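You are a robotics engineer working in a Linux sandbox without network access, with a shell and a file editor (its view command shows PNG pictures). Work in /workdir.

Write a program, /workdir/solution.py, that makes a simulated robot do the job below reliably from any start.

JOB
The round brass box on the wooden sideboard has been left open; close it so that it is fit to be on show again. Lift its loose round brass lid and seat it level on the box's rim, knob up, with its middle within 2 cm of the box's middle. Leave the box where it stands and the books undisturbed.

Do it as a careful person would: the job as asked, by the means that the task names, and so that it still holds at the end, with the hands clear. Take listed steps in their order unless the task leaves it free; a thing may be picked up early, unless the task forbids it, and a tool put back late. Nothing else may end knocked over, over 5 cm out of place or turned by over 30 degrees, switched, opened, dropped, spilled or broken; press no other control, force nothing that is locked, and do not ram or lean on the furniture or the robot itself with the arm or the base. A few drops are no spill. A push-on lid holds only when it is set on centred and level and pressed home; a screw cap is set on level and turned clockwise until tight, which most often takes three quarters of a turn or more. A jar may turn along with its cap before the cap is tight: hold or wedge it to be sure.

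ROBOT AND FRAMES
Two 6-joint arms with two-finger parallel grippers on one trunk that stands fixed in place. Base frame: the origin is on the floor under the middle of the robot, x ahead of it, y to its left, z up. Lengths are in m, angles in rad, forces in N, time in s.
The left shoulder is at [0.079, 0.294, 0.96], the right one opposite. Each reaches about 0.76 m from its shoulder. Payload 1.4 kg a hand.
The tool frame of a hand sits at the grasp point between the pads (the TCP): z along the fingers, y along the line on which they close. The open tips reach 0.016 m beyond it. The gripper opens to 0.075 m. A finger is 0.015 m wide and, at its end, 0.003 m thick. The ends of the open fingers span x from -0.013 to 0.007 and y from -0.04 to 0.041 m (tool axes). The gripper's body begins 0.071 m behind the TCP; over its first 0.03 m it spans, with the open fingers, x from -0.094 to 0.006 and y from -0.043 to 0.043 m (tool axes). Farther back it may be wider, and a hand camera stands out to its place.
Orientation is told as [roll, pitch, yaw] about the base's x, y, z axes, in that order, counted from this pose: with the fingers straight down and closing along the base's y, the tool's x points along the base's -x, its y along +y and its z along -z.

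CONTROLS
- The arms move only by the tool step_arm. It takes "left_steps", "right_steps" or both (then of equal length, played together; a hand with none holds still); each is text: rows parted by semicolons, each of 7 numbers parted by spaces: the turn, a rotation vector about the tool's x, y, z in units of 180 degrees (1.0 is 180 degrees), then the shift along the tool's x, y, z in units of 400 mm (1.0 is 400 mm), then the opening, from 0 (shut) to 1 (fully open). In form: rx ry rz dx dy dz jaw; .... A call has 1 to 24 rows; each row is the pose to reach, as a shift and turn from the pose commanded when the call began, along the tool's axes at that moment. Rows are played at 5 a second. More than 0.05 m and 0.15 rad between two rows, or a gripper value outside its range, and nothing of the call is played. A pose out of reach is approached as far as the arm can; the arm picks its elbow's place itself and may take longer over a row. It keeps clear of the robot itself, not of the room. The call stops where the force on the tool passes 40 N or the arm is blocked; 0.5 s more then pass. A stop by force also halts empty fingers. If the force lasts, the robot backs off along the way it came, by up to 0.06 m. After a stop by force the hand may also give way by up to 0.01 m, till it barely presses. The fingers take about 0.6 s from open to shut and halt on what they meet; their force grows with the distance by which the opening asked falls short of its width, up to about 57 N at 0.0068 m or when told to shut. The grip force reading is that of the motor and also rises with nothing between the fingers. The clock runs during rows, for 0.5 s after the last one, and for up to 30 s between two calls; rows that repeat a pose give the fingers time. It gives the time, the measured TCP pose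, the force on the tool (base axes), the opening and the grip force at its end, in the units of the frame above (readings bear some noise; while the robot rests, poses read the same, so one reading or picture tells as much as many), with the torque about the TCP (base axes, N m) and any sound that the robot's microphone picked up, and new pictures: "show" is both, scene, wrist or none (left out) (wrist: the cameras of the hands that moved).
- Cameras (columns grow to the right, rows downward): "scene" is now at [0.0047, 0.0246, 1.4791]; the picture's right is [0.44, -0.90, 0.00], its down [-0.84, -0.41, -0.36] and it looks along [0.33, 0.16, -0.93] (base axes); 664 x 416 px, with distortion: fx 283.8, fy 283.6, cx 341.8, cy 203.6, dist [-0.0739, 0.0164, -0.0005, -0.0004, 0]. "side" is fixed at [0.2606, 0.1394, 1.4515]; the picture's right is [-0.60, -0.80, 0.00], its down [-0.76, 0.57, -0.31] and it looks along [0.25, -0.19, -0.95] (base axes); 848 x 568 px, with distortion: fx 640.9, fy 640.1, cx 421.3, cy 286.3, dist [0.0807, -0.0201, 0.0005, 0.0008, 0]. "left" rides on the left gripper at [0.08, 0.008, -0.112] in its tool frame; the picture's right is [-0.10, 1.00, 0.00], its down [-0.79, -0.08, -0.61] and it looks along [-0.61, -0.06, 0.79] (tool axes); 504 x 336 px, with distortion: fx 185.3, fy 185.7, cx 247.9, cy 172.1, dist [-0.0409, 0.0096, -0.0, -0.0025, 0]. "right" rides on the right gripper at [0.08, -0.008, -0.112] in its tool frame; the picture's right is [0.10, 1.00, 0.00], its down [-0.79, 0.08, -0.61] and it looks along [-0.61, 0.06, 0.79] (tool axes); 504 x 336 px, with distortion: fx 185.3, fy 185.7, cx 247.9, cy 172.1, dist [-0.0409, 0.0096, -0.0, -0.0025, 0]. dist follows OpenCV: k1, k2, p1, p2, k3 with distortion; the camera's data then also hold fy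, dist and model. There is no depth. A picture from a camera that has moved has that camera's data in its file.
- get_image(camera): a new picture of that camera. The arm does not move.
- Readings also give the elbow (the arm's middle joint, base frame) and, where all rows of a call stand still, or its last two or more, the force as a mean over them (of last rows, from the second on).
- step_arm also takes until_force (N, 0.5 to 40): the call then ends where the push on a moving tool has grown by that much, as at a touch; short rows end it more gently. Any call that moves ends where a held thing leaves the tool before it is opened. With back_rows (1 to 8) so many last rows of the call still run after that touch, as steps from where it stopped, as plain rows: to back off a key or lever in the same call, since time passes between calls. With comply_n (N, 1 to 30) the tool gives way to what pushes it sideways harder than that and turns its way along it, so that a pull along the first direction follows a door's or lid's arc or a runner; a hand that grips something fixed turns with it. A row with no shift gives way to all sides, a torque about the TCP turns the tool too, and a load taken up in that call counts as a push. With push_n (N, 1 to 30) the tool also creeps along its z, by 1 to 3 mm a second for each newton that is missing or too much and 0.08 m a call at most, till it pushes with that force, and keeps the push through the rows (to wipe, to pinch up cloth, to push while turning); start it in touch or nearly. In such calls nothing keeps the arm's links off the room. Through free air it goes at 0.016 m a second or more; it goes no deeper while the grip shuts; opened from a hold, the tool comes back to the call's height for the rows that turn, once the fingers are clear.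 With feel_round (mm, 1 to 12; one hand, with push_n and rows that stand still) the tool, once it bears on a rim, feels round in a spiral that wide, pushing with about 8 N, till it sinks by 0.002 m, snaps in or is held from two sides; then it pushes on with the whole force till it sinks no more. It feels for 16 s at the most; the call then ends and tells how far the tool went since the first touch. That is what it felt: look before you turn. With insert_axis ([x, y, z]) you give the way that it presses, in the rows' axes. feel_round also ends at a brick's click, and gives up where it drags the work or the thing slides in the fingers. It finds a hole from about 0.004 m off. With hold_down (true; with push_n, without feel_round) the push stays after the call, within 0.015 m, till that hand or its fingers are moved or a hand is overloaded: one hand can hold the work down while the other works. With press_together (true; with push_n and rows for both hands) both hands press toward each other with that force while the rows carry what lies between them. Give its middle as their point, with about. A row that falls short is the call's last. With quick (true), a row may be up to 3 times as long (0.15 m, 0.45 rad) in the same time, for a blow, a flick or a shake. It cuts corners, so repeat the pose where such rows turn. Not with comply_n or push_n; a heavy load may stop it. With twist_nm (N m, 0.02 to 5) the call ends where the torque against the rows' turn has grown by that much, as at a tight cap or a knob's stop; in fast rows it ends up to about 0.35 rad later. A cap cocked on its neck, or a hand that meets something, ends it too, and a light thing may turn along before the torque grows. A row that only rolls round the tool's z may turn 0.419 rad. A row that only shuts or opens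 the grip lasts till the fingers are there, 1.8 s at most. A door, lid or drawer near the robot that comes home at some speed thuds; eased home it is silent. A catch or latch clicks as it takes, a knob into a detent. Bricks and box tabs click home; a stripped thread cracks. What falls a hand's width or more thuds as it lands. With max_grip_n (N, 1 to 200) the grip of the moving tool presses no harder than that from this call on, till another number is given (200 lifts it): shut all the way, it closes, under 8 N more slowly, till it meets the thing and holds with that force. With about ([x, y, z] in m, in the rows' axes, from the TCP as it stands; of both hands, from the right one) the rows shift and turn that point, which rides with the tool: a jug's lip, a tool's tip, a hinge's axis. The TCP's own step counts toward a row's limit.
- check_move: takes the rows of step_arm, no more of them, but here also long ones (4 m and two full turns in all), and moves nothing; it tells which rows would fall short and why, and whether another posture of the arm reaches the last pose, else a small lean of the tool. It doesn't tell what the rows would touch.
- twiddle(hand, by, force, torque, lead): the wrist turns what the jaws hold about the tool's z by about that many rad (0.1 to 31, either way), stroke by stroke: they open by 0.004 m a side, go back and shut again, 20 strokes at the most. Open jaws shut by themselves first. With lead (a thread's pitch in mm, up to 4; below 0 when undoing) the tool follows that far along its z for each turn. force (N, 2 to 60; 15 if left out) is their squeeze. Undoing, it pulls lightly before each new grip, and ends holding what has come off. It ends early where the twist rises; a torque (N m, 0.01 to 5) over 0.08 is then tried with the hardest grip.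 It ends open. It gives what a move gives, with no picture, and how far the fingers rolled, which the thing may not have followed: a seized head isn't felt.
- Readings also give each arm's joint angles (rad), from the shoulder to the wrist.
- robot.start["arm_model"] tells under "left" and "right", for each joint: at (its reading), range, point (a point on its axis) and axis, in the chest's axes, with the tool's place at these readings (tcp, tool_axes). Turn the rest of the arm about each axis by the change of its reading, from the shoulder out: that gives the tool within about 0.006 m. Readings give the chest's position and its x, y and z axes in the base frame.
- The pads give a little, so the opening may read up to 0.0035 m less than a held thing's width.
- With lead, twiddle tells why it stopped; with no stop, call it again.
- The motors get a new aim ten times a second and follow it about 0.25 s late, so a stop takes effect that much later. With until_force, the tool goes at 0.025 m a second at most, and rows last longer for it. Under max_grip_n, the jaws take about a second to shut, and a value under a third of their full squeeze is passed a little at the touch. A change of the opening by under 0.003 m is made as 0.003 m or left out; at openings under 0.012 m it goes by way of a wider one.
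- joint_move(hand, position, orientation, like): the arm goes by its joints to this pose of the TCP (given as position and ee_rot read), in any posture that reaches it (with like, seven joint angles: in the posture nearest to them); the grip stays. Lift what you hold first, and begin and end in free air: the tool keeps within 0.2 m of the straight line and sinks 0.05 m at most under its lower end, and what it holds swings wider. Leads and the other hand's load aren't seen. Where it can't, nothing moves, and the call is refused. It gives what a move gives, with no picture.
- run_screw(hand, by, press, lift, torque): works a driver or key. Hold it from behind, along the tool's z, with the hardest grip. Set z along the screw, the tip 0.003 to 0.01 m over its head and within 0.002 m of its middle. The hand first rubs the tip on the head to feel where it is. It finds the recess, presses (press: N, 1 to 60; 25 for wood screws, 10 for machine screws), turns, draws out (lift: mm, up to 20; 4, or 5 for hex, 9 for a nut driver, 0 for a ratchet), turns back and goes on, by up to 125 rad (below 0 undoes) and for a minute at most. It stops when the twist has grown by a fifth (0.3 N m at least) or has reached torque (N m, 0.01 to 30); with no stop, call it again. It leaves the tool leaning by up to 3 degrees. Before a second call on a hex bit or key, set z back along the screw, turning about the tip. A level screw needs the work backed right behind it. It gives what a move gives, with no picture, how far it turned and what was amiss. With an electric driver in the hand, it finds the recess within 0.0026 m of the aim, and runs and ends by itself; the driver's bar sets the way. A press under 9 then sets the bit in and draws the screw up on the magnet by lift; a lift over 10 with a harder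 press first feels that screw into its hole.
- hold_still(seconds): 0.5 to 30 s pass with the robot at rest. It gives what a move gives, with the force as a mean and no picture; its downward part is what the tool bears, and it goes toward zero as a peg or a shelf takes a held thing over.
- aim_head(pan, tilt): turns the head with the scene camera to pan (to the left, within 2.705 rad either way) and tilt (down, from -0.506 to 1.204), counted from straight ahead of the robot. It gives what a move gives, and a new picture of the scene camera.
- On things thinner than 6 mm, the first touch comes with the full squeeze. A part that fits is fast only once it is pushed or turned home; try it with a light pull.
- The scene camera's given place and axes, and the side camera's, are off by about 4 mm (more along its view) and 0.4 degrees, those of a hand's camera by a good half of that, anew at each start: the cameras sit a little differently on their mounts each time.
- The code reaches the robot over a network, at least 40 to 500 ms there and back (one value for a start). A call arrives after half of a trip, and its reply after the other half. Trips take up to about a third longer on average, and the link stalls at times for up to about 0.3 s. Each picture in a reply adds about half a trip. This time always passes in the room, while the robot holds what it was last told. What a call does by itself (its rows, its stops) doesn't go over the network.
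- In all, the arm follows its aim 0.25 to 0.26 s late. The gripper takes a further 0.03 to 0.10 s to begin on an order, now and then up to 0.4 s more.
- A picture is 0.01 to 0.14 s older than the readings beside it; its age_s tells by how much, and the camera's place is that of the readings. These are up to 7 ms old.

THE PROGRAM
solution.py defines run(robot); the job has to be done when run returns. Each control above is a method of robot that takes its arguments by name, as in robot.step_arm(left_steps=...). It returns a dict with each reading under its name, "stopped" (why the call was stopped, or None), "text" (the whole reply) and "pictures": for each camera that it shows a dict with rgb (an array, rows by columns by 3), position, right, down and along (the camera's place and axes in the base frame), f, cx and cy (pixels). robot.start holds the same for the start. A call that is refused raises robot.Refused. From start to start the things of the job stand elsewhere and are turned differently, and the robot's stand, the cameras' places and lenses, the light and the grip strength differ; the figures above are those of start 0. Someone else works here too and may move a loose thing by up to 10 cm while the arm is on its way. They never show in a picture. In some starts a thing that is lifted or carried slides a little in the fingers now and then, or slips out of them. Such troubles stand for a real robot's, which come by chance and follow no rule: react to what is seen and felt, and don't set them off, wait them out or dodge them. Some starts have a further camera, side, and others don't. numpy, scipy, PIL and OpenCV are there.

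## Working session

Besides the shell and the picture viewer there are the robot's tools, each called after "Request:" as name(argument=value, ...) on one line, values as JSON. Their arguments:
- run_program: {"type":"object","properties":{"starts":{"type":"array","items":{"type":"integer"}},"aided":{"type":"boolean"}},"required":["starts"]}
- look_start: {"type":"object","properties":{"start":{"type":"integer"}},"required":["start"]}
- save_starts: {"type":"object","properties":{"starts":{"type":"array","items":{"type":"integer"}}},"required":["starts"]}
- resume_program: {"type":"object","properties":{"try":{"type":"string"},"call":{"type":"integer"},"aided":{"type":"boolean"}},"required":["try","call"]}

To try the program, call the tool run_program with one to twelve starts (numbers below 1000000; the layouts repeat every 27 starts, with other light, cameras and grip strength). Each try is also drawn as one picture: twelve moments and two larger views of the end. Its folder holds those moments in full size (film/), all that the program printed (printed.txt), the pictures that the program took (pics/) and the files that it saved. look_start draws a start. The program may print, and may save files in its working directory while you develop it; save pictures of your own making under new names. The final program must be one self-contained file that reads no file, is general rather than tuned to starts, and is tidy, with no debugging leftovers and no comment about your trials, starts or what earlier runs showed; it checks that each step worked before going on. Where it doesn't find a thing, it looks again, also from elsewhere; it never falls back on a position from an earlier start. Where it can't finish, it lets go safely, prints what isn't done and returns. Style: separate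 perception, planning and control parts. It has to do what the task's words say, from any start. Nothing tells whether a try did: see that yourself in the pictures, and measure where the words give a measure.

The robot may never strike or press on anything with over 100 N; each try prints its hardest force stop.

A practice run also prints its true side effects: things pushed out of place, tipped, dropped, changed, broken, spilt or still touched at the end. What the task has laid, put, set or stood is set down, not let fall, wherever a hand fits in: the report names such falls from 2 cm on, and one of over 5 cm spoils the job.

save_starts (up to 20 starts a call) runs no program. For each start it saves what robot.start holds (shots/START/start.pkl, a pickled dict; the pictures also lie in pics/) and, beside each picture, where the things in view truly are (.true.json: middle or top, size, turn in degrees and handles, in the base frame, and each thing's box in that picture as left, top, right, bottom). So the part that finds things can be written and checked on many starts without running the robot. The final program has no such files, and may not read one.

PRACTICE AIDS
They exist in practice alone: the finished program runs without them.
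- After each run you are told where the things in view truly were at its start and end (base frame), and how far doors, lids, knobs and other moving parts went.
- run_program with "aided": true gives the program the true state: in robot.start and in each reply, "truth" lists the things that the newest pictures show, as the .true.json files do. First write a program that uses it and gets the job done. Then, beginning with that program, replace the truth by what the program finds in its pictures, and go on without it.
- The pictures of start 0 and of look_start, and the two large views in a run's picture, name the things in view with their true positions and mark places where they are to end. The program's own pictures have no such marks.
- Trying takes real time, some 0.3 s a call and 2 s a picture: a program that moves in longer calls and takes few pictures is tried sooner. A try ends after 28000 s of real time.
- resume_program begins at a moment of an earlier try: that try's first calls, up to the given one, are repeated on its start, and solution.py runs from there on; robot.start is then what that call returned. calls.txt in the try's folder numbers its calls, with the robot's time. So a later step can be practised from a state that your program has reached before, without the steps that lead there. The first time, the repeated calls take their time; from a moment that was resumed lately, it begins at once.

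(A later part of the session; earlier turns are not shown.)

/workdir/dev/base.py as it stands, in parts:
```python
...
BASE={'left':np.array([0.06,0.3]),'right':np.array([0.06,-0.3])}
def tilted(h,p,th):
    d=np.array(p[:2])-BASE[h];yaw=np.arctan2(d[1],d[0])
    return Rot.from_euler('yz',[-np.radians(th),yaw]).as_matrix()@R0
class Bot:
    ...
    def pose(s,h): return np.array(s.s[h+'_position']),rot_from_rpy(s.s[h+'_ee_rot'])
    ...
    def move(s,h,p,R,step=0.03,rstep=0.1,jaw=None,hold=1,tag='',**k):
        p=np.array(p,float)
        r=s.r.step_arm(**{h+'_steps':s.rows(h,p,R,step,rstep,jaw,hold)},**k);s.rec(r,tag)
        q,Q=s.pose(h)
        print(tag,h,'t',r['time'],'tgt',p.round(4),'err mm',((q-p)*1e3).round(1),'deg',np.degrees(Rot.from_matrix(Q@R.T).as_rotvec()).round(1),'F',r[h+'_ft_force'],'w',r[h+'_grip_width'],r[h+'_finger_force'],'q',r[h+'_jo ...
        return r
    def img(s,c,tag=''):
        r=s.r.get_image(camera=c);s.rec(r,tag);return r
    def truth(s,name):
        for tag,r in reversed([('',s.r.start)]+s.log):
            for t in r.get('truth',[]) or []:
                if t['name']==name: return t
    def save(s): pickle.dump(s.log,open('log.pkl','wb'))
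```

```bash
cd /workdir; ls runs/004_start21/pics | grep png | tr '\n' ' '; cat > dev/mont.py <<'EOF'
import sys,glob,cv2,numpy as np
run,pat=sys.argv[1],sys.argv[2]
cols=int(sys.argv[3]) if len(sys.argv)>3 else 4
sc=float(sys.argv[4]) if len(sys.argv)>4 else 1
fs=sorted(f for p in pat.split(',') for f in glob.glob(f'{run}/pics/{p}.png'))
ims=[]
for f in fs:
    im=cv2.imread(f)
    if 'left' in f or 'right' in f: im=cv2.rotate(im,cv2.ROTATE_180)
    im=cv2.resize(im,(int(504*sc),int(336*sc)),interpolation=cv2.INTER_CUBIC)
    cv2.putText(im,f.split('/')[-1][:-4],(5,20),0,0.6,(0,255,0),2);ims.append(im)
while len(ims)%cols: ims.append(np.zeros_like(ims[0]))
cv2.imwrite('m.png',np.vstack([np.hstack(ims[i:i+cols]) for i in range(0,len(ims),cols)]))
EOF
python3 dev/mont.py runs/004_start21 '00[2-9]_left,0??_right' 4
```

```text
000_left.png 000_right.png 000_scene.png 000_side.png 001_left.png 002_left.png 003_left.png 005_left.png 006_left.png 008_left.png 009_left.png 012_right.png 013_right.png 014_right.png 016_right.png 016_scene.png 
```

View /workdir/m.png

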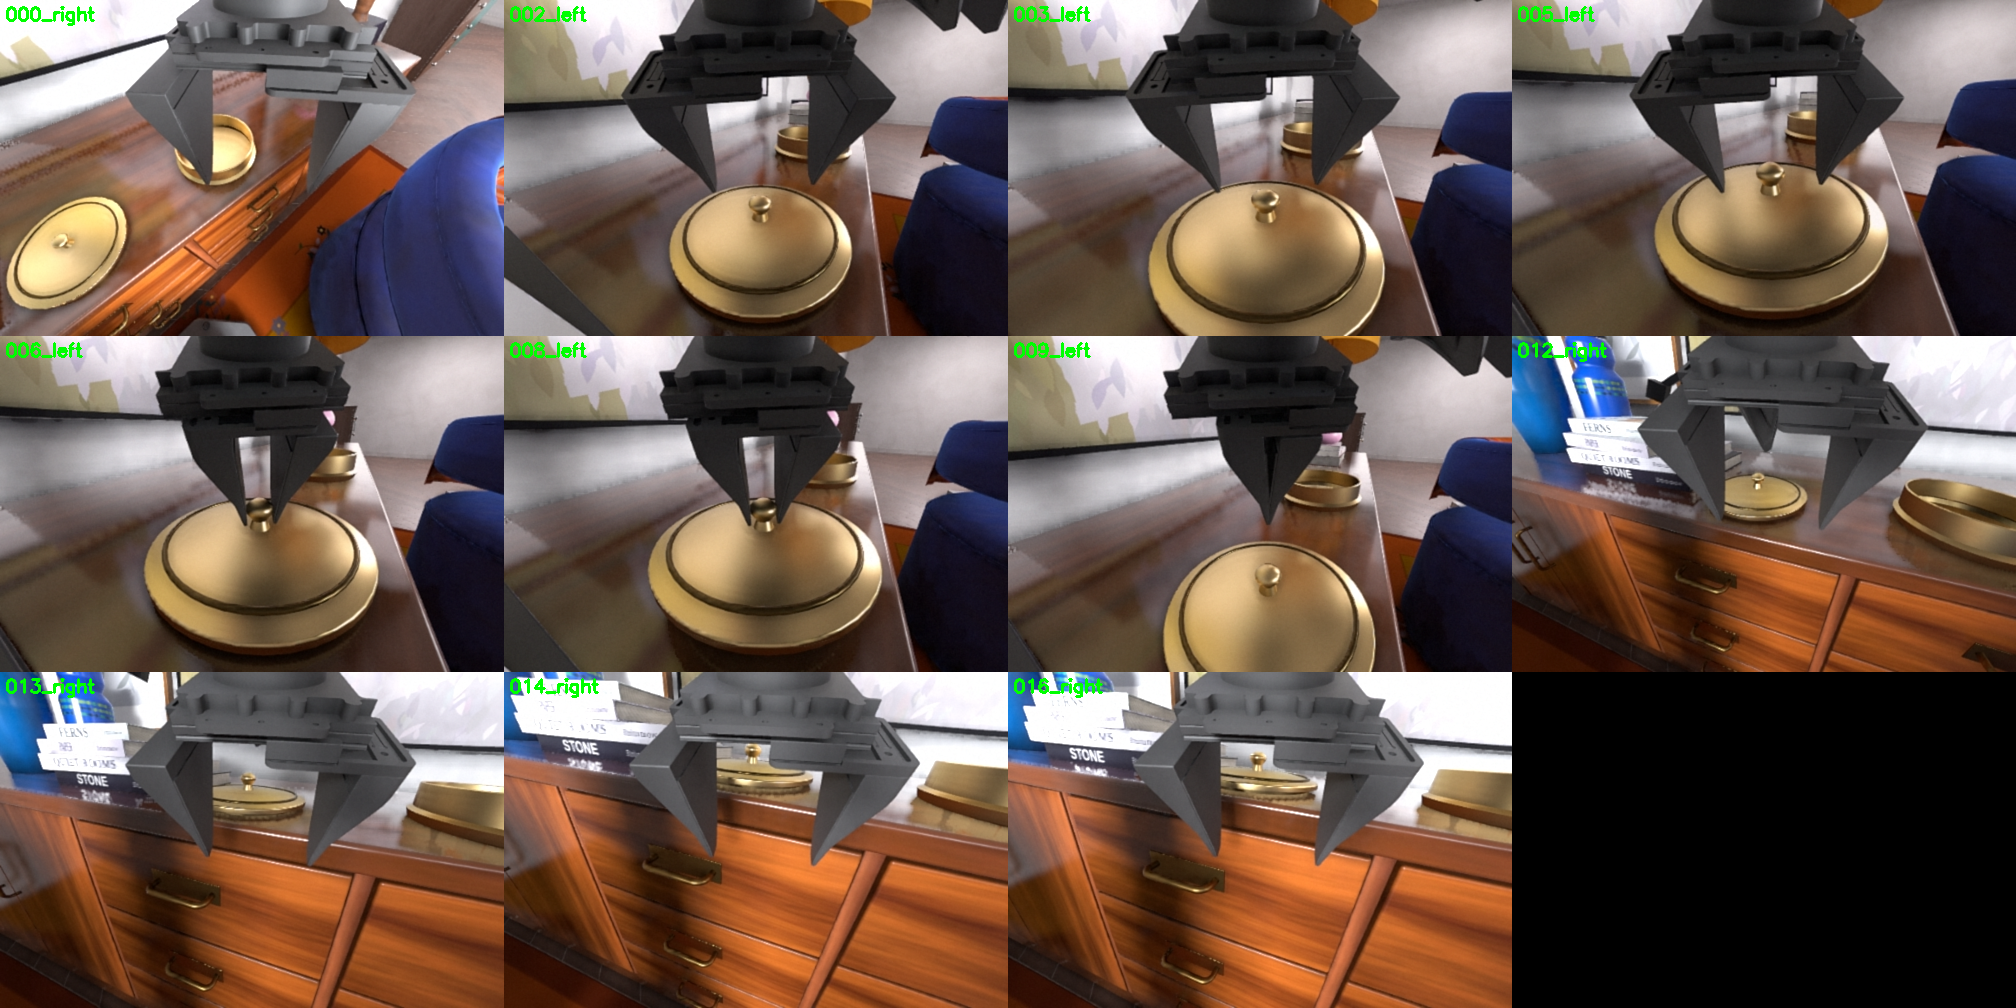

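```bash
cd /workdir; cat > dev/e2.py <<'EOF'
def run(robot):
    b=Bot(robot)
    h='left'
    th=30
    for attempt in range(4):
      for it in range(2):
        lid=np.array(b.truth('brass lid')['centre'])
        R=tilted(h,lid,th);k=np.r_[lid[:2],0.593]
        rad=np.r_[(lid[:2]-BASE[h])/np.linalg.norm(lid[:2]-BASE[h]),0]
        b.move(h,k-0.03*rad+[0,0,0.08],R,tag='a',jaw=1)
        b.move(h,k-0.02*rad+[0,0,0.04],R,show='wrist',tag='b')
        if np.linalg.norm(np.array(b.truth('brass lid')['centre'])-lid)<0.005: break
      b.move(h,k+[0,0,0.015],R,tag='c',step=0.01)
      b.move(h,k,R,show='wrist',tag='d',step=0.005)
      p,Q=b.pose(h)
      b.move(h,p,Q,jaw=0,hold=5,show='wrist',tag='grip',max_grip_n=200)
      print(b.truth('brass lid'))
      r=b.move(h,p+[0,0,0.12],Q,show='wrist',tag='lift',step=0.01)
      print(b.truth('brass lid'))
      if not r['stopped']: break
    else: return
    r=robot.hold_still(seconds=1);print(r['left_ft_force'],r['left_moment'])
    g='right'
    lid=np.array(b.truth('brass lid')['centre'])
    rad=np.r_[(lid[:2]-BASE[g])/np.linalg.norm(lid[:2]-BASE[g]),0]
    b.move(g,lid-0.16*rad+[0,0,0.06],tilted(g,lid,30),show='wrist',tag='look')
    b.move(g,lid-0.12*rad+[0,0,0.02],tilted(g,lid,45),show='wrist',tag='look')
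    b.move(g,lid-0.12*rad+[0,0,0.01],tilted(g,lid,55),show='wrist',tag='look')
    b.move(g,lid-0.12*rad+[0,0,0.01],tilted(g,lid,65),show='wrist',tag='look')
    b.move(g,lid-0.12*rad+[0,0,0.01],tilted(g,lid,80),show='both',tag='look')
    b.save()
EOF
cat dev/base.py dev/e2.py > solution.py
```

```text
(no output)
```

Request:
run_program(starts=[21], aided=true)

```text
start 21: the program ran to its end; ended at 23 s after 12 calls; force stops 0; side effects: brass box lid is still touched; picture: runs/005_start21/film.png
truly, at the start (base frame, m): brass lid middle [0.361, 0.205, 0.58], turned -49.0 degrees; round brass box middle [0.572, 0.006, 0.582], turned -105.0 degrees; Quiet Rooms book middle [0.219, 0.438, 0.601], turned -39.0 degrees; Paper book middle [0.184, 0.445, 0.626], turned -48.0 degrees; Ferns book middle [0.18, 0.47, 0.651], turned -43.0 degrees; Stone book middle [0.233, 0.438, 0.574], turned -45.0 degrees; far top sideboard drawer middle [0.366, 0.285, 0.426], slid to 0.0 (shut 0.0, open 0.3); near top sideboard drawer middle [0.638, 0.012, 0.426], slid to 0.0 (shut 0.0, open 0.3)
truly, at the end (base frame, m): brass lid middle [0.352, 0.207, 0.691], turned -49.0 degrees; round brass box middle [0.572, 0.006, 0.582], turned -105.0 degrees; Quiet Rooms book middle [0.219, 0.438, 0.601], turned -39.0 degrees; Stone book middle [0.233, 0.438, 0.574], turned -45.0 degrees; far top sideboard drawer middle [0.366, 0.285, 0.426], slid to 0.0 (shut 0.0, open 0.3); Paper book middle [0.184, 0.445, 0.626], turned -48.0 degrees; Ferns book middle [0.18, 0.47, 0.651], turned -43.0 degrees; near top sideboard drawer middle [0.638, 0.012, 0.426], slid to 0.0 (shut 0.0, open 0.3); far middle sideboard drawer middle [0.366, 0.285, 0.27],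 slid to 0.0 (shut 0.0, open 0.3)
truly, parts that move: far top sideboard drawer slides from 0 (shut) to 300 (open) mm: 0 at the start, 0 to 0 on the way, 0 at the end; near top sideboard drawer slides from 0 (shut) to 300 (open) mm: 0 at the start, 0 to 0 on the way, 0 at the end; far middle sideboard drawer slides from 0 (shut) to 300 (open) mm: 0 at the start, 0 to 0 on the way, 0 at the end
a left t 2.2 tgt [0.3324 0.214  0.673 ] err mm [1.4 0.9 1.3] deg [-0.2 -0.3  0.4] F [0.1, 0.7, 2.1] w 0.0749 0.2 q [0.3, 0.733, 0.0, 2.62, -0.74, 1.571, 0.003] None
b left t 3.5 tgt [0.3419 0.211  0.633 ] err mm [-1.1 -0.6  0.6] deg [-0.   0.2 -0.1] F [-1.2, 1.0, 3.3] w 0.0749 0.1 q [0.307, 0.941, 0.0, 2.52, -0.84, 1.569, 0.002] None
c left t 5.2 tgt [0.361 0.205 0.608] err mm [ 1.5 -1.4  1.5] deg [-0.  -0.4 -0.2] F [-1.2, 0.5, 1.7] w 0.0749 0.1 q [0.309, 1.052, 0.0, 2.389, -0.833, 1.573, -0.002] None
d left t 6.9 tgt [0.361 0.205 0.593] err mm [-2.2  0.3 -1. ] deg [ 0.3  0.3 -0.1] F [0.4, 0.4, 3.4] w 0.0749 0.1 q [0.307, 1.124, 0.0, 2.356, -0.855, 1.573, -0.002] None
grip left t 9.2 tgt [0.3588 0.2053 0.592 ] err mm [0.5 0.3 0. ] deg [ 0.1 -0.1 -0.1] F [-0.4, -0.3, 4.4] w 0.0203 49.8 q [0.307, 1.126, 0.0, 2.356, -0.859, 1.576, -0.002] None
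{'name': 'brass lid', 'centre': [0.36, 0.204, 0.58], 'size': [0.166, 0.166, 0.041], 'yaw': -49.0, 'tilt': 0, 'foot_top_z': [0.56, 0.601]}
lift left t 12.7 tgt [0.3588 0.2053 0.712 ] err mm [-5.8  3.5 -8.9] deg [ 0.5  1.7 -0. ] F [0.8, -1.2, -4.1] w 0.0203 50.3 q [0.302, 0.59, 0.0, 2.525, -0.461, 1.571, -0.005] None
{'name': 'brass lid', 'centre': [0.352, 0.207, 0.691], 'size': [0.166, 0.166, 0.041], 'yaw': -49.0, 'tilt': 2, 'foot_top_z': [0.667, 0.715]}
[0.4, -0.6, -3.8] [0.01, -0.05, 0.03]
look right t 17.7 tgt [0.2721 0.0684 0.751 ] err mm [ 2.5 -0.6 -1.2] deg [-0.6  0.2 -0.6] F [1.0, 2.2, -1.0] w 0.0749 0.0 q [1.044, 0.649, 0.0, 2.012, -0.033, 1.574, 0.005] None
look right t 19.2 tgt [0.2921 0.103  0.711 ] err mm [-0.5  0.7  3.8] deg [ 0.7 -0.4  0.2] F [0.6, -0.8, 2.5] w 0.0749 0.1 q [1.049, 0.819, 0.0, 2.107, -0.583, 1.569, -0.002] None
look right t 20.6 tgt [0.2921 0.103  0.701 ] err mm [-0.2  1.   3.2] deg [-1.1  0.5  0. ] F [0.2, 0.9, 2.0] w 0.0749 0.0 q [1.051, 0.902, 0.0, 2.196, -0.895, 1.573, -0.002] None
look right t 21.5 tgt [0.2921 0.103  0.701 ] err mm [-0.3  1.   3.2] deg [-9.8  5.4  0. ] F [0.8, 0.5, 1.7] w 0.0749 0.1 q [1.051, 0.902, 0.0, 2.196, -0.895, 1.573, -0.002] None
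look right t 22.4 tgt [0.2921 0.103  0.701 ] err mm [-0.3  0.9  3.1] deg [-22.8  12.9   0. ] F [0.4, 0.7, 1.8] w 0.0749 0.0 q [1.051, 0.902, 0.0, 2.196, -0.895, 1.573, -0.002] None
```

```bash
cd /workdir; python3 -c "
import pickle
L=pickle.load(open('runs/005_start21/log.pkl','rb'))
print(L[-1][1]['text']);print([k for k in L[-1][1]])
"; python3 dev/mont.py runs/005_start21 '01?_right' 2 1.8
```

```text
time: 22.4
left_position: [0.353, 0.2088, 0.7033]
left_ee_rot: [0.002, -0.487, -0.309]
left_ft_force: [1.2, -0.2, -4.2]
left_moment: [0.01, -0.06, 0.02]
left_grip_width: 0.0203
left_finger_force: 50.1
left_joint angles: [0.302, 0.588, 0.0, 2.527, -0.461, 1.571, -0.005]
left_elbow: [0.2188, 0.2501, 1.18]
right_position: [0.2918, 0.1039, 0.7041]
right_ee_rot: [-0.005, -0.939, 1.053]
right_ft_force: [0.4, 0.7, 1.8]
right_moment: [-0.04, 0.01, -0.01]
right_grip_width: 0.0749
right_finger_force: 0.0
right_joint angles: [1.051, 0.902, 0.0, 2.196, -0.895, 1.573, -0.002]
right_elbow: [0.173, -0.1031, 1.1239]
right hand out of reach, approached as far as the arm can: row 1 (row 1: the arm would meet the robot's body; short by 0.001 m and 0.087 rad)
right joints allow a turn about the tool's z of: [2.094, 0.0]
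chest position: [0.0, 0.0001, 0.9599]
chest axes: [[1.0, 0.0, 0.0], [0.0, 1.0, 0.0], [0.0, 0.0, 1.0]]
head pan, tilt: [-0.202, 1.094]
['stopped', 'text', 'time', 'left_position', 'left_ee_rot', 'left_ft_force', 'left_moment', 'left_grip_width', 'left_finger_force', 'left_joint angles', 'left_elbow', 'right_position', 'right_ee_rot', 'right_ft_force', 'right_moment', 'right_grip_width', 'right_finger_force', 'right_joint angles', 'right_elbow', 'right hand out of reach, approached as far as the arm can', "right joints allow a turn about the tool's z of", 'chest position', 'chest axes', 'head pan, tilt', 'truth', 'pictures']
```

View /workdir/m.png

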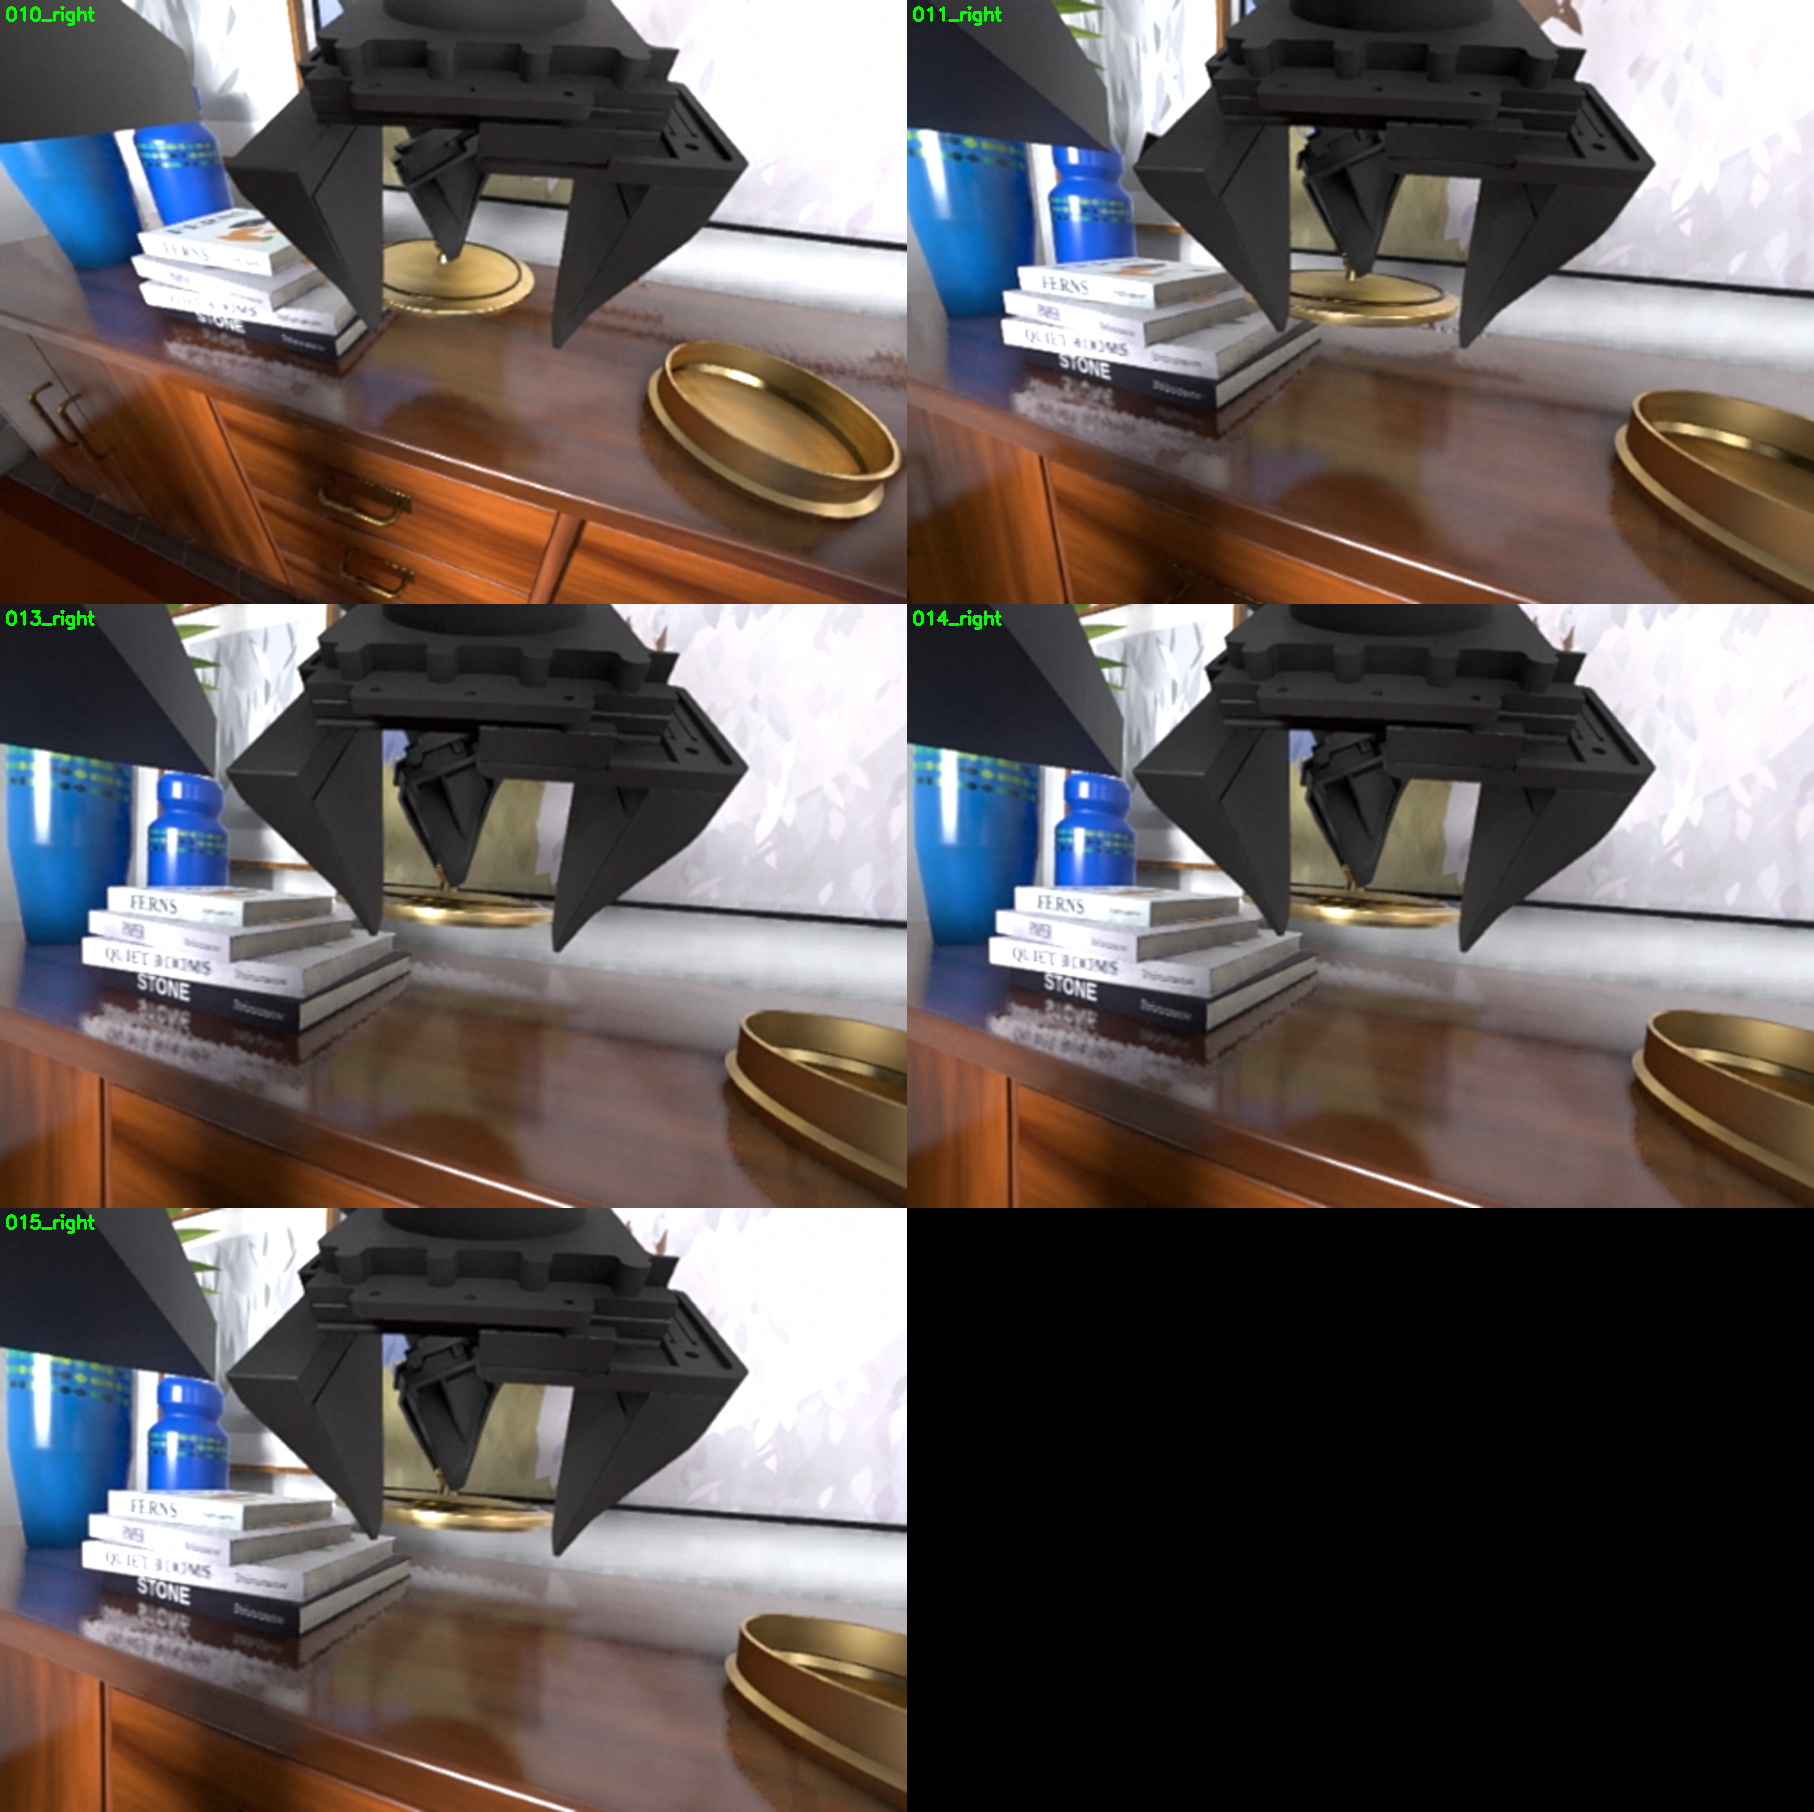

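```bash
cd /workdir; cat runs/005_start21/calls.txt | tr '\n' ';'; cat > dev/e3.py <<'EOF'
def run(robot):
    b=Bot(robot);b.jaw['left']=0
    h='left'
    p,Q=b.pose(h)
    b.move(h,p+[0,0,0.04],Q,tag='lift',step=0.01);b.img('right');print(b.truth('brass lid'))
    b.move(h,p+[0,0,0.06],Q,tag='lift',step=0.01);b.img('right');print(b.truth('brass lid'))
    b.move(h,p+[0,0,0.10],Q,tag='lift',step=0.01);b.img('right');print(b.truth('brass lid'))
    b.move(h,p+[0,0,0.10],Rot.from_rotvec(Q[:,0]*0+np.array([np.cos(-0.5),np.sin(-0.5),0])*-0.4).as_matrix()@Q,tag='lift',step=0.01);b.img('right');print(b.truth('brass lid'))
    b.save()
EOF
cat dev/base.py dev/e3.py > solution.py
```

```text
1 2.2 s step_arm;2 3.5 s step_arm;3 5.2 s step_arm;4 6.9 s step_arm;5 9.2 s step_arm;6 12.7 s step_arm;7 14.4 s hold_still;8 17.7 s step_arm;9 19.2 s step_arm;10 20.6 s step_arm;11 21.5 s step_arm;12 22.4 s step_arm;
```

Request:
resume_program(try="005_start21", call=9, aided=true)

```text
start 21: the program ran to its end; ended at 27 s after 8 calls; force stops 0; side effects: brass box lid is still touched; picture: runs/006_start21/film.png
truly, at the start (base frame, m): brass lid middle [0.361, 0.205, 0.58], turned -49.0 degrees; round brass box middle [0.572, 0.006, 0.582], turned -105.0 degrees; Quiet Rooms book middle [0.219, 0.438, 0.601], turned -39.0 degrees; Paper book middle [0.184, 0.445, 0.626], turned -48.0 degrees; Ferns book middle [0.18, 0.47, 0.651], turned -43.0 degrees; Stone book middle [0.233, 0.438, 0.574], turned -45.0 degrees; far top sideboard drawer middle [0.366, 0.285, 0.426], slid to 0.0 (shut 0.0, open 0.3); near top sideboard drawer middle [0.638, 0.012, 0.426], slid to 0.0 (shut 0.0, open 0.3)
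truly, at the end (base frame, m): brass lid middle [0.352, 0.202, 0.798], turned -46.0 degrees; round brass box middle [0.572, 0.006, 0.582], turned -105.0 degrees; Quiet Rooms book middle [0.219, 0.438, 0.601], turned -39.0 degrees; far top sideboard drawer middle [0.366, 0.285, 0.426], slid to 0.0 (shut 0.0, open 0.3); Paper book middle [0.184, 0.445, 0.626], turned -48.0 degrees; Stone book middle [0.233, 0.438, 0.574], turned -45.0 degrees; Ferns book middle [0.18, 0.47, 0.651], turned -43.0 degrees; near top sideboard drawer middle [0.638, 0.012, 0.426], slid to 0.0 (shut 0.0, open 0.3)
truly, parts that move: far top sideboard drawer slides from 0 (shut) to 300 (open) mm: 0 at the start, 0 to 0 on the way, 0 at the end; near top sideboard drawer slides from 0 (shut) to 300 (open) mm: 0 at the start, 0 to 0 on the way, 0 at the end; far middle sideboard drawer slides from 0 (shut) to 300 (open) mm: 0 at the start, 0 to 0 on the way, 0 at the end
lift left t 21.2 tgt [0.3528 0.2087 0.7433] err mm [ 0.3 -0.9 -0.8] deg [ 0.   0.  -0.1] F [2.0, -0.7, -3.5] w 0.0199 50.0 q [0.305, 0.407, 0.0, 2.527, -0.278, 1.571, -0.005] None
{'name': 'brass lid', 'centre': [0.352, 0.207, 0.729], 'size': [0.166, 0.166, 0.041], 'yaw': -47.0, 'tilt': 2, 'foot_top_z': [0.705, 0.753]}
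lift left t 22.8 tgt [0.3528 0.2087 0.7633] err mm [-4.5  0.9 -0.7] deg [ 0.1  0.6 -0. ] F [-0.2, 0.1, -4.8] w 0.0199 50.6 q [0.304, 0.307, 0.0, 2.527, -0.168, 1.571, -0.005] None
{'name': 'brass lid', 'centre': [0.347, 0.208, 0.749], 'size': [0.166, 0.166, 0.041], 'yaw': -47.0, 'tilt': 2, 'foot_top_z': [0.724, 0.775]}
lift left t 24.9 tgt [0.3528 0.2087 0.8033] err mm [-0.7  1.6 -0.8] deg [ 0.1 -0.2  0.1] F [0.6, -0.9, -3.9] w 0.0199 50.2 q [0.3, 0.154, 0.0, 2.485, 0.01, 1.573, -0.007] None
{'name': 'brass lid', 'centre': [0.351, 0.208, 0.789], 'size': [0.166, 0.166, 0.041], 'yaw': -47.0, 'tilt': 2, 'foot_top_z': [0.765, 0.813]}
lift left t 27.0 tgt [0.3528 0.2087 0.8033] err mm [ 2.7 -0.5  5.4] deg [ 0.3 -1.2  0.4] F [-4.0, 0.0, -0.4] w 0.0199 49.6 q [0.082, 0.246, 0.0, 2.367, 0.154, 1.141, -0.045] None
{'name': 'brass lid', 'centre': [0.352, 0.202, 0.798], 'size': [0.166, 0.166, 0.041], 'yaw': -46.0, 'tilt': 23, 'foot_top_z': [0.739, 0.857]}
```

```bash
cd /workdir; ls runs/006_start21/pics | grep png| tr '\n' ' '; python3 -c "
import cv2,glob,numpy as np
fs=sorted(glob.glob('runs/006_start21/pics/*_right.png'))[-4:]
ims=[cv2.resize(cv2.rotate(cv2.imread(f),cv2.ROTATE_180)[40:180,170:350],None,fx=4,fy=4,interpolation=cv2.INTER_CUBIC) for f in fs]
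cv2.imwrite('m.png',np.vstack([np.hstack(ims[:2]),np.hstack(ims[2:])]))"
```

```text
012_right.png 015_right.png 017_right.png 020_right.png 022_right.png 
```

View /workdir/m.png

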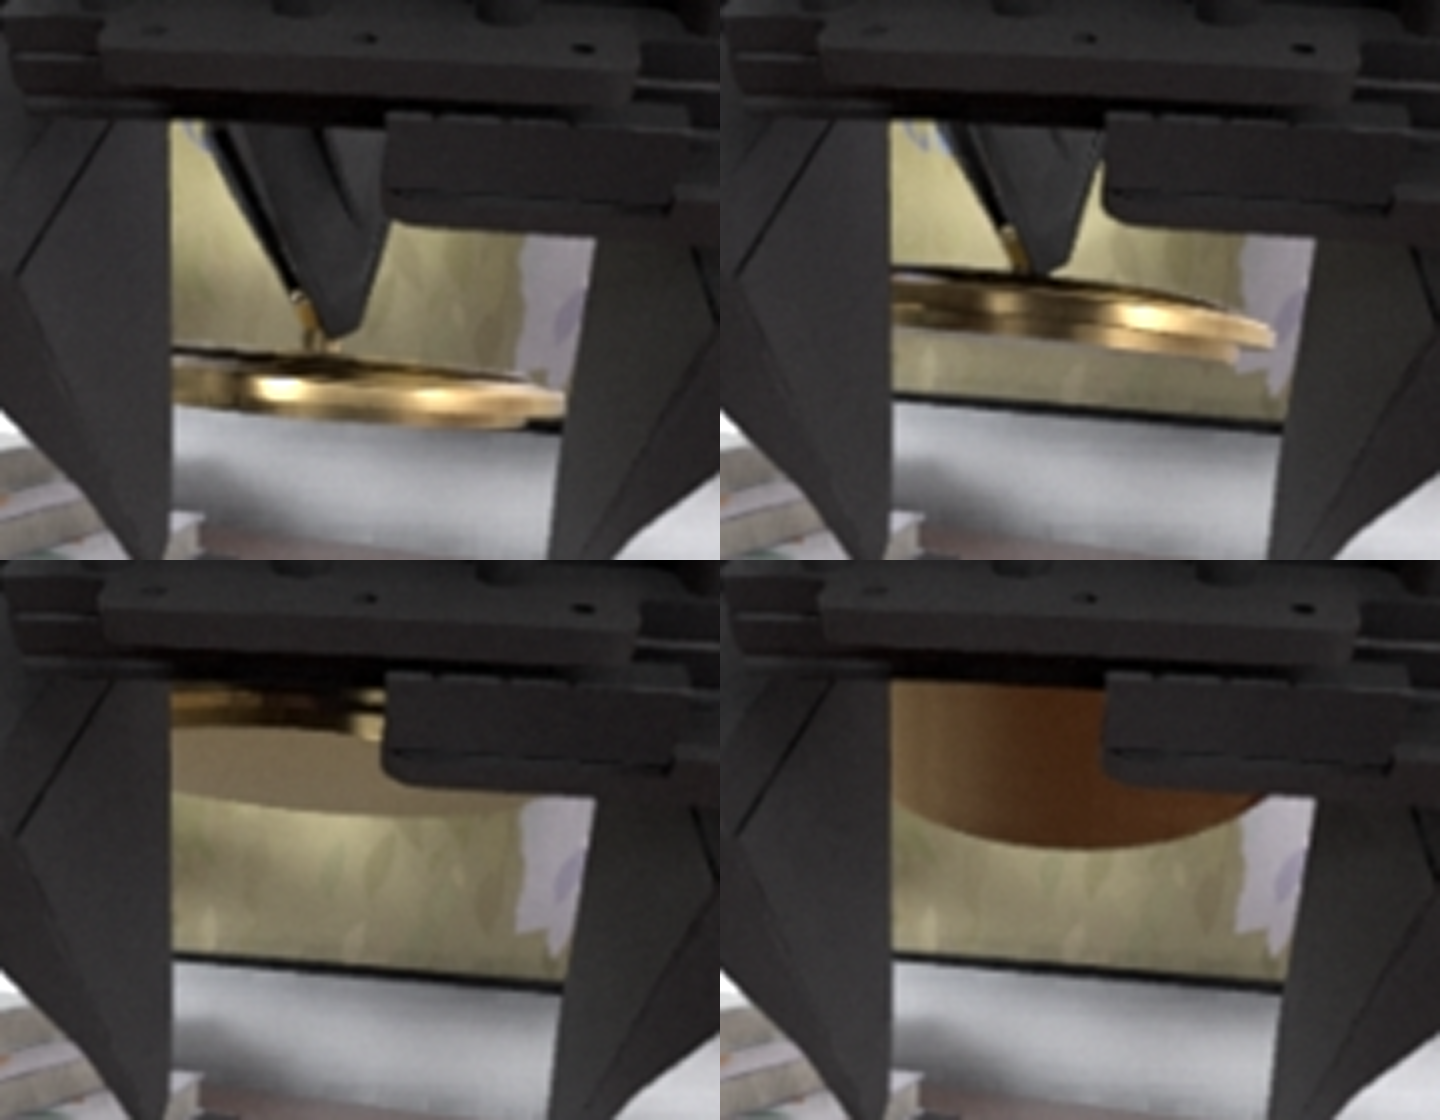

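```bash
cd /workdir
python3 -c "
import json,glob,numpy as np
for i in range(27):
    T={}
    for k in (i,i+27):
      for f in glob.glob(f'shots/{k}/pics/*.true.json'):
        for t in json.load(open(f))['things']: T[t['name']]=t
    uv=lambda n:(np.array([[1,-1],[1,1]])@np.array(T[n]['centre'][:2])/2**.5).round(3) if n in T else None
    print(i,'drawer',uv('far top sideboard drawer'),'stone',uv('Stone book'),'ferns',uv('Ferns book'),'lid',uv('brass lid'),'box',uv('round brass box'))
"
cat > dev/e4.py <<'EOF'
def run(robot):
    b=Bot(robot);h='right'
    b.move('left',[0.3,0.33,0.85],tilted('left',[0.3,0.33],0))
    cp,cR=b.pose(h);D=[]
    def go(p,R,n,hold=0):
        nonlocal cp,cR
        d=cR.T@(p-cp);w=Rot.from_matrix(cR.T@R).as_rotvec()
        f=list(np.arange(1,n+1)/n)+[1]*hold
        r=robot.step_arm(right_steps=';'.join(' '.join('%.6f'%v for v in [*(w*a/np.pi),*(d*a/0.4),1]) for a in f))
        cp,cR=p,R;D.append((cp,cR,r))
        if r['stopped'] or any('out of reach' in k for k in r): print(r['text'])
    p0=np.array([0.6,-0.06,0.72]);R=tilted(h,p0,45)
    go(p0,R,20)
    rad=np.r_[(p0[:2]-BASE[h])/np.linalg.norm(p0[:2]-BASE[h]),0];up=np.array([0,0,1.]);lat=np.cross(up,rad)
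    for ax in (up,lat,rad):
        for a in [2,4,6,8,10,12,14,16,18,20,18,16,14,12,10,8,6,4,2,0,-2,-4,-6,-8,-4,0]:
            go(p0+ax*a*1e-3,R,1)
    rng=np.random.default_rng(0)
    for i in range(30):
        go(p0+rng.uniform(-0.03,0.03,3),Rot.from_rotvec(rng.uniform(-0.05,0.05,3)).as_matrix()@R,5)
        if i%5==0: D.append((cp,cR,robot.hold_still(seconds=2)))
    pickle.dump((robot.start,D),open('fr.pkl','wb'))
EOF
cat dev/base.py dev/e4.py > solution.py
```

```text
0 drawer [0.107 0.46 ] stone [-0.007  0.475] ferns [-0.067  0.46 ] lid [0.263 0.39 ] box [0.506 0.374]
1 drawer [0.057 0.46 ] stone [-0.135  0.474] ferns [-0.195  0.46 ] lid [0.11  0.483] box [0.373 0.549]
2 drawer [0.107 0.46 ] stone [-0.025  0.475] ferns [-0.085  0.46 ] lid [0.215 0.45 ] box [0.515 0.466]
3 drawer [0.158 0.46 ] stone [0.024 0.475] ferns [-0.036  0.46 ] lid [0.264 0.45 ] box [0.453 0.456]
4 drawer [0.107 0.46 ] stone [-0.079  0.475] ferns [-0.139  0.46 ] lid [0.216 0.485] box [0.449 0.411]
5 drawer [0.107 0.46 ] stone [0.04  0.581] ferns [-0.02   0.566] lid [0.28  0.556] box [0.496 0.425]
6 drawer [0.108 0.51 ] stone [-0.009  0.525] ferns [-0.069  0.51 ] lid [0.349 0.569] box [0.558 0.448]
7 drawer [0.058 0.46 ] stone [-0.01   0.438] ferns [-0.07   0.424] lid [0.298 0.471] box [0.525 0.447]
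8 drawer [0.007 0.46 ] stone [-0.059  0.611] ferns [-0.12   0.596] lid [0.246 0.494] box [0.435 0.53 ]
9 drawer [0.107 0.46 ] stone [0.04  0.512] ferns [-0.021  0.497] lid [0.3   0.509] box [0.542 0.381]
10 drawer [0.107 0.46 ] stone [-0.076  0.475] ferns [-0.137  0.46 ] lid [0.19  0.542] box [0.468 0.512]
11 drawer [0.107 0.46 ] stone [0.04  0.523] ferns [-0.02   0.508] lid [0.304 0.511] box [0.51  0.462]
12 drawer [0.107 0.46 ] stone [-0.024  0.475] ferns [-0.084  0.46 ] lid [0.216 0.45 ] box [0.477 0.379]
13 drawer [0.058 0.46 ] stone [-0.01   0.441] ferns [-0.07   0.426] lid [0.248 0.359] box [0.555 0.435]
14 drawer None stone [0.04  0.556] ferns [-0.02   0.542] lid [0.284 0.586] box [0.518 0.452]
15 drawer [0.058 0.46 ] stone [-0.074  0.475] ferns [-0.134  0.46 ] lid [0.199 0.491] box [0.442 0.363]
16 drawer None stone [0.04  0.542] ferns [-0.02   0.528] lid [0.308 0.456] box [0.546 0.402]
17 drawer None stone [-0.01   0.553] ferns [-0.07   0.538] lid [0.241 0.573] box [0.44  0.406]
18 drawer [0.058 0.46 ] stone [0.052 0.475] ferns [-0.008  0.46 ] lid [0.292 0.45 ] box [0.512 0.41 ]
19 drawer None stone [0.091 0.564] ferns [0.03  0.549] lid [0.39  0.639] box [0.547 0.383]
20 drawer None stone [-0.143  0.475] ferns [-0.203  0.46 ] lid [0.144 0.445] box [0.354 0.476]
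21 drawer [0.057 0.46 ] stone [-0.145  0.474] ferns [-0.205  0.46 ] lid [0.11 0.4 ] box [0.4   0.409]
22 drawer [0.107 0.46 ] stone [-0.092  0.475] ferns [-0.152  0.46 ] lid [0.17  0.547] box [0.384 0.442]
23 drawer [0.158 0.46 ] stone [0.05  0.474] ferns [-0.01  0.46] lid [0.352 0.499] box [0.559 0.444]
24 drawer [0.057 0.46 ] stone [-0.183  0.474] ferns [-0.243  0.46 ] lid [0.06  0.552] box [0.295 0.465]
25 drawer [0.057 0.51 ] stone [-0.01   0.573] ferns [-0.07   0.558] lid [0.284 0.502] box [0.522 0.481]
26 drawer [0.107 0.46 ] stone [-0.041  0.475] ferns [-0.101  0.46 ] lid [0.228 0.556] box [0.457 0.429]
```

Request:
run_program(starts=[1,2], aided=true)

```text
start 1: the program ran to its end; ended at 157 s after 116 calls; force stops 0; side effects: none; picture: runs/007_start1/film.png
truly, at the start (base frame, m): brass lid middle [0.419, 0.264, 0.58], turned 131.0 degrees; round brass box middle [0.652, 0.124, 0.582], turned -84.0 degrees; Ferns book middle [0.187, 0.463, 0.651], turned -43.0 degrees; Quiet Rooms book middle [0.226, 0.431, 0.601], turned -39.0 degrees; Paper book middle [0.191, 0.438, 0.626], turned -48.0 degrees; Stone book middle [0.24, 0.431, 0.574], turned -45.0 degrees; far top sideboard drawer middle [0.366, 0.285, 0.426], slid to 0.0 (shut 0.0, open 0.3)
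truly, at the end (base frame, m): brass lid middle [0.419, 0.264, 0.58], turned 131.0 degrees; round brass box middle [0.652, 0.124, 0.582], turned -84.0 degrees; Ferns book middle [0.187, 0.463, 0.651], turned -43.0 degrees; Paper book middle [0.191, 0.438, 0.626], turned -48.0 degrees; Quiet Rooms book middle [0.226, 0.431, 0.601], turned -39.0 degrees; Stone book middle [0.24, 0.431, 0.574], turned -45.0 degrees; near top sideboard drawer middle [0.638, 0.012, 0.426], slid to 0.0 (shut 0.0, open 0.3); round pink vase middle [0.935, -0.267, 0.691], turned 45.0 degrees; far top sideboard drawer middle [0.366, 0.285, 0.426], slid to 0.0 (shut 0.0, open 0.3); Orchids book middle [0.976, -0.269, 0.632], turned -42.0 degrees
truly, parts that move: far top sideboard drawer slides from 0 (shut) to 300 (open) mm: 0 at the start, 0 to 0 on the way, 0 at the end; near top sideboard drawer slides from 0 (shut) to 300 (open) mm: 0 at the start, 0 to 0 on the way, 0 at the end; near middle sideboard drawer slides from 0 (shut) to 300 (open) mm: 0 at the start, 0 to 0 on the way, 0 at the end
 left t 1.5 tgt [0.3  0.33 0.85] err mm [ 1.8  2.2 -0.1] deg [-0.1 -0.  -0.1] F [4.1, 1.1, 0.3] w 0.0749 0.0 q [-0.131, 0.195, 0.0, 2.152, 0.796, 1.569, -0.01] None

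start 2: the program ran to its end; ended at 150 s after 116 calls; force stops 0; side effects: none; picture: runs/007_start2/film.png
truly, at the start (base frame, m): brass lid middle [0.47, 0.166, 0.58], turned 45.0 degrees; round brass box middle [0.694, -0.035, 0.582], turned 14.0 degrees; Ferns book middle [0.265, 0.385, 0.651], turned -43.0 degrees; Paper book middle [0.269, 0.361, 0.626], turned -48.0 degrees; Quiet Rooms book middle [0.304, 0.354, 0.601], turned -39.0 degrees; Stone book middle [0.318, 0.354, 0.574], turned -45.0 degrees; far top sideboard drawer middle [0.401, 0.249, 0.426], slid to 0.0 (shut 0.0, open 0.3)
truly, at the end (base frame, m): brass lid middle [0.47, 0.166, 0.58], turned 45.0 degrees; round brass box middle [0.694, -0.035, 0.582], turned 14.0 degrees; Ferns book middle [0.265, 0.385, 0.651], turned -43.0 degrees; Paper book middle [0.269, 0.361, 0.626], turned -48.0 degrees; Quiet Rooms book middle [0.304, 0.354, 0.601], turned -39.0 degrees; Stone book middle [0.318, 0.354, 0.574], turned -45.0 degrees; near top sideboard drawer middle [0.673, -0.023, 0.426], slid to 0.0 (shut 0.0, open 0.3); round pink vase middle [0.97, -0.303, 0.691], turned 45.0 degrees; far top sideboard drawer middle [0.401, 0.249, 0.426], slid to 0.0 (shut 0.0, open 0.3)
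truly, parts that move: far top sideboard drawer slides from 0 (shut) to 300 (open) mm: 0 at the start, 0 to 0 on the way, 0 at the end; near top sideboard drawer slides from 0 (shut) to 300 (open) mm: 0 at the start, 0 to 0 on the way, 0 at the end; near middle sideboard drawer slides from 0 (shut) to 300 (open) mm: 0 at the start, 0 to 0 on the way, 0 at the end
 left t 1.7 tgt [0.3  0.33 0.85] err mm [ 0.8  0.5 -1.6] deg [ 0.1  0.3 -0. ] F [1.6, -0.1, -1.0] w 0.075 0.0 q [-0.124, 0.197, 0.0, 2.155, 0.792, 1.574, 0.0] None
```

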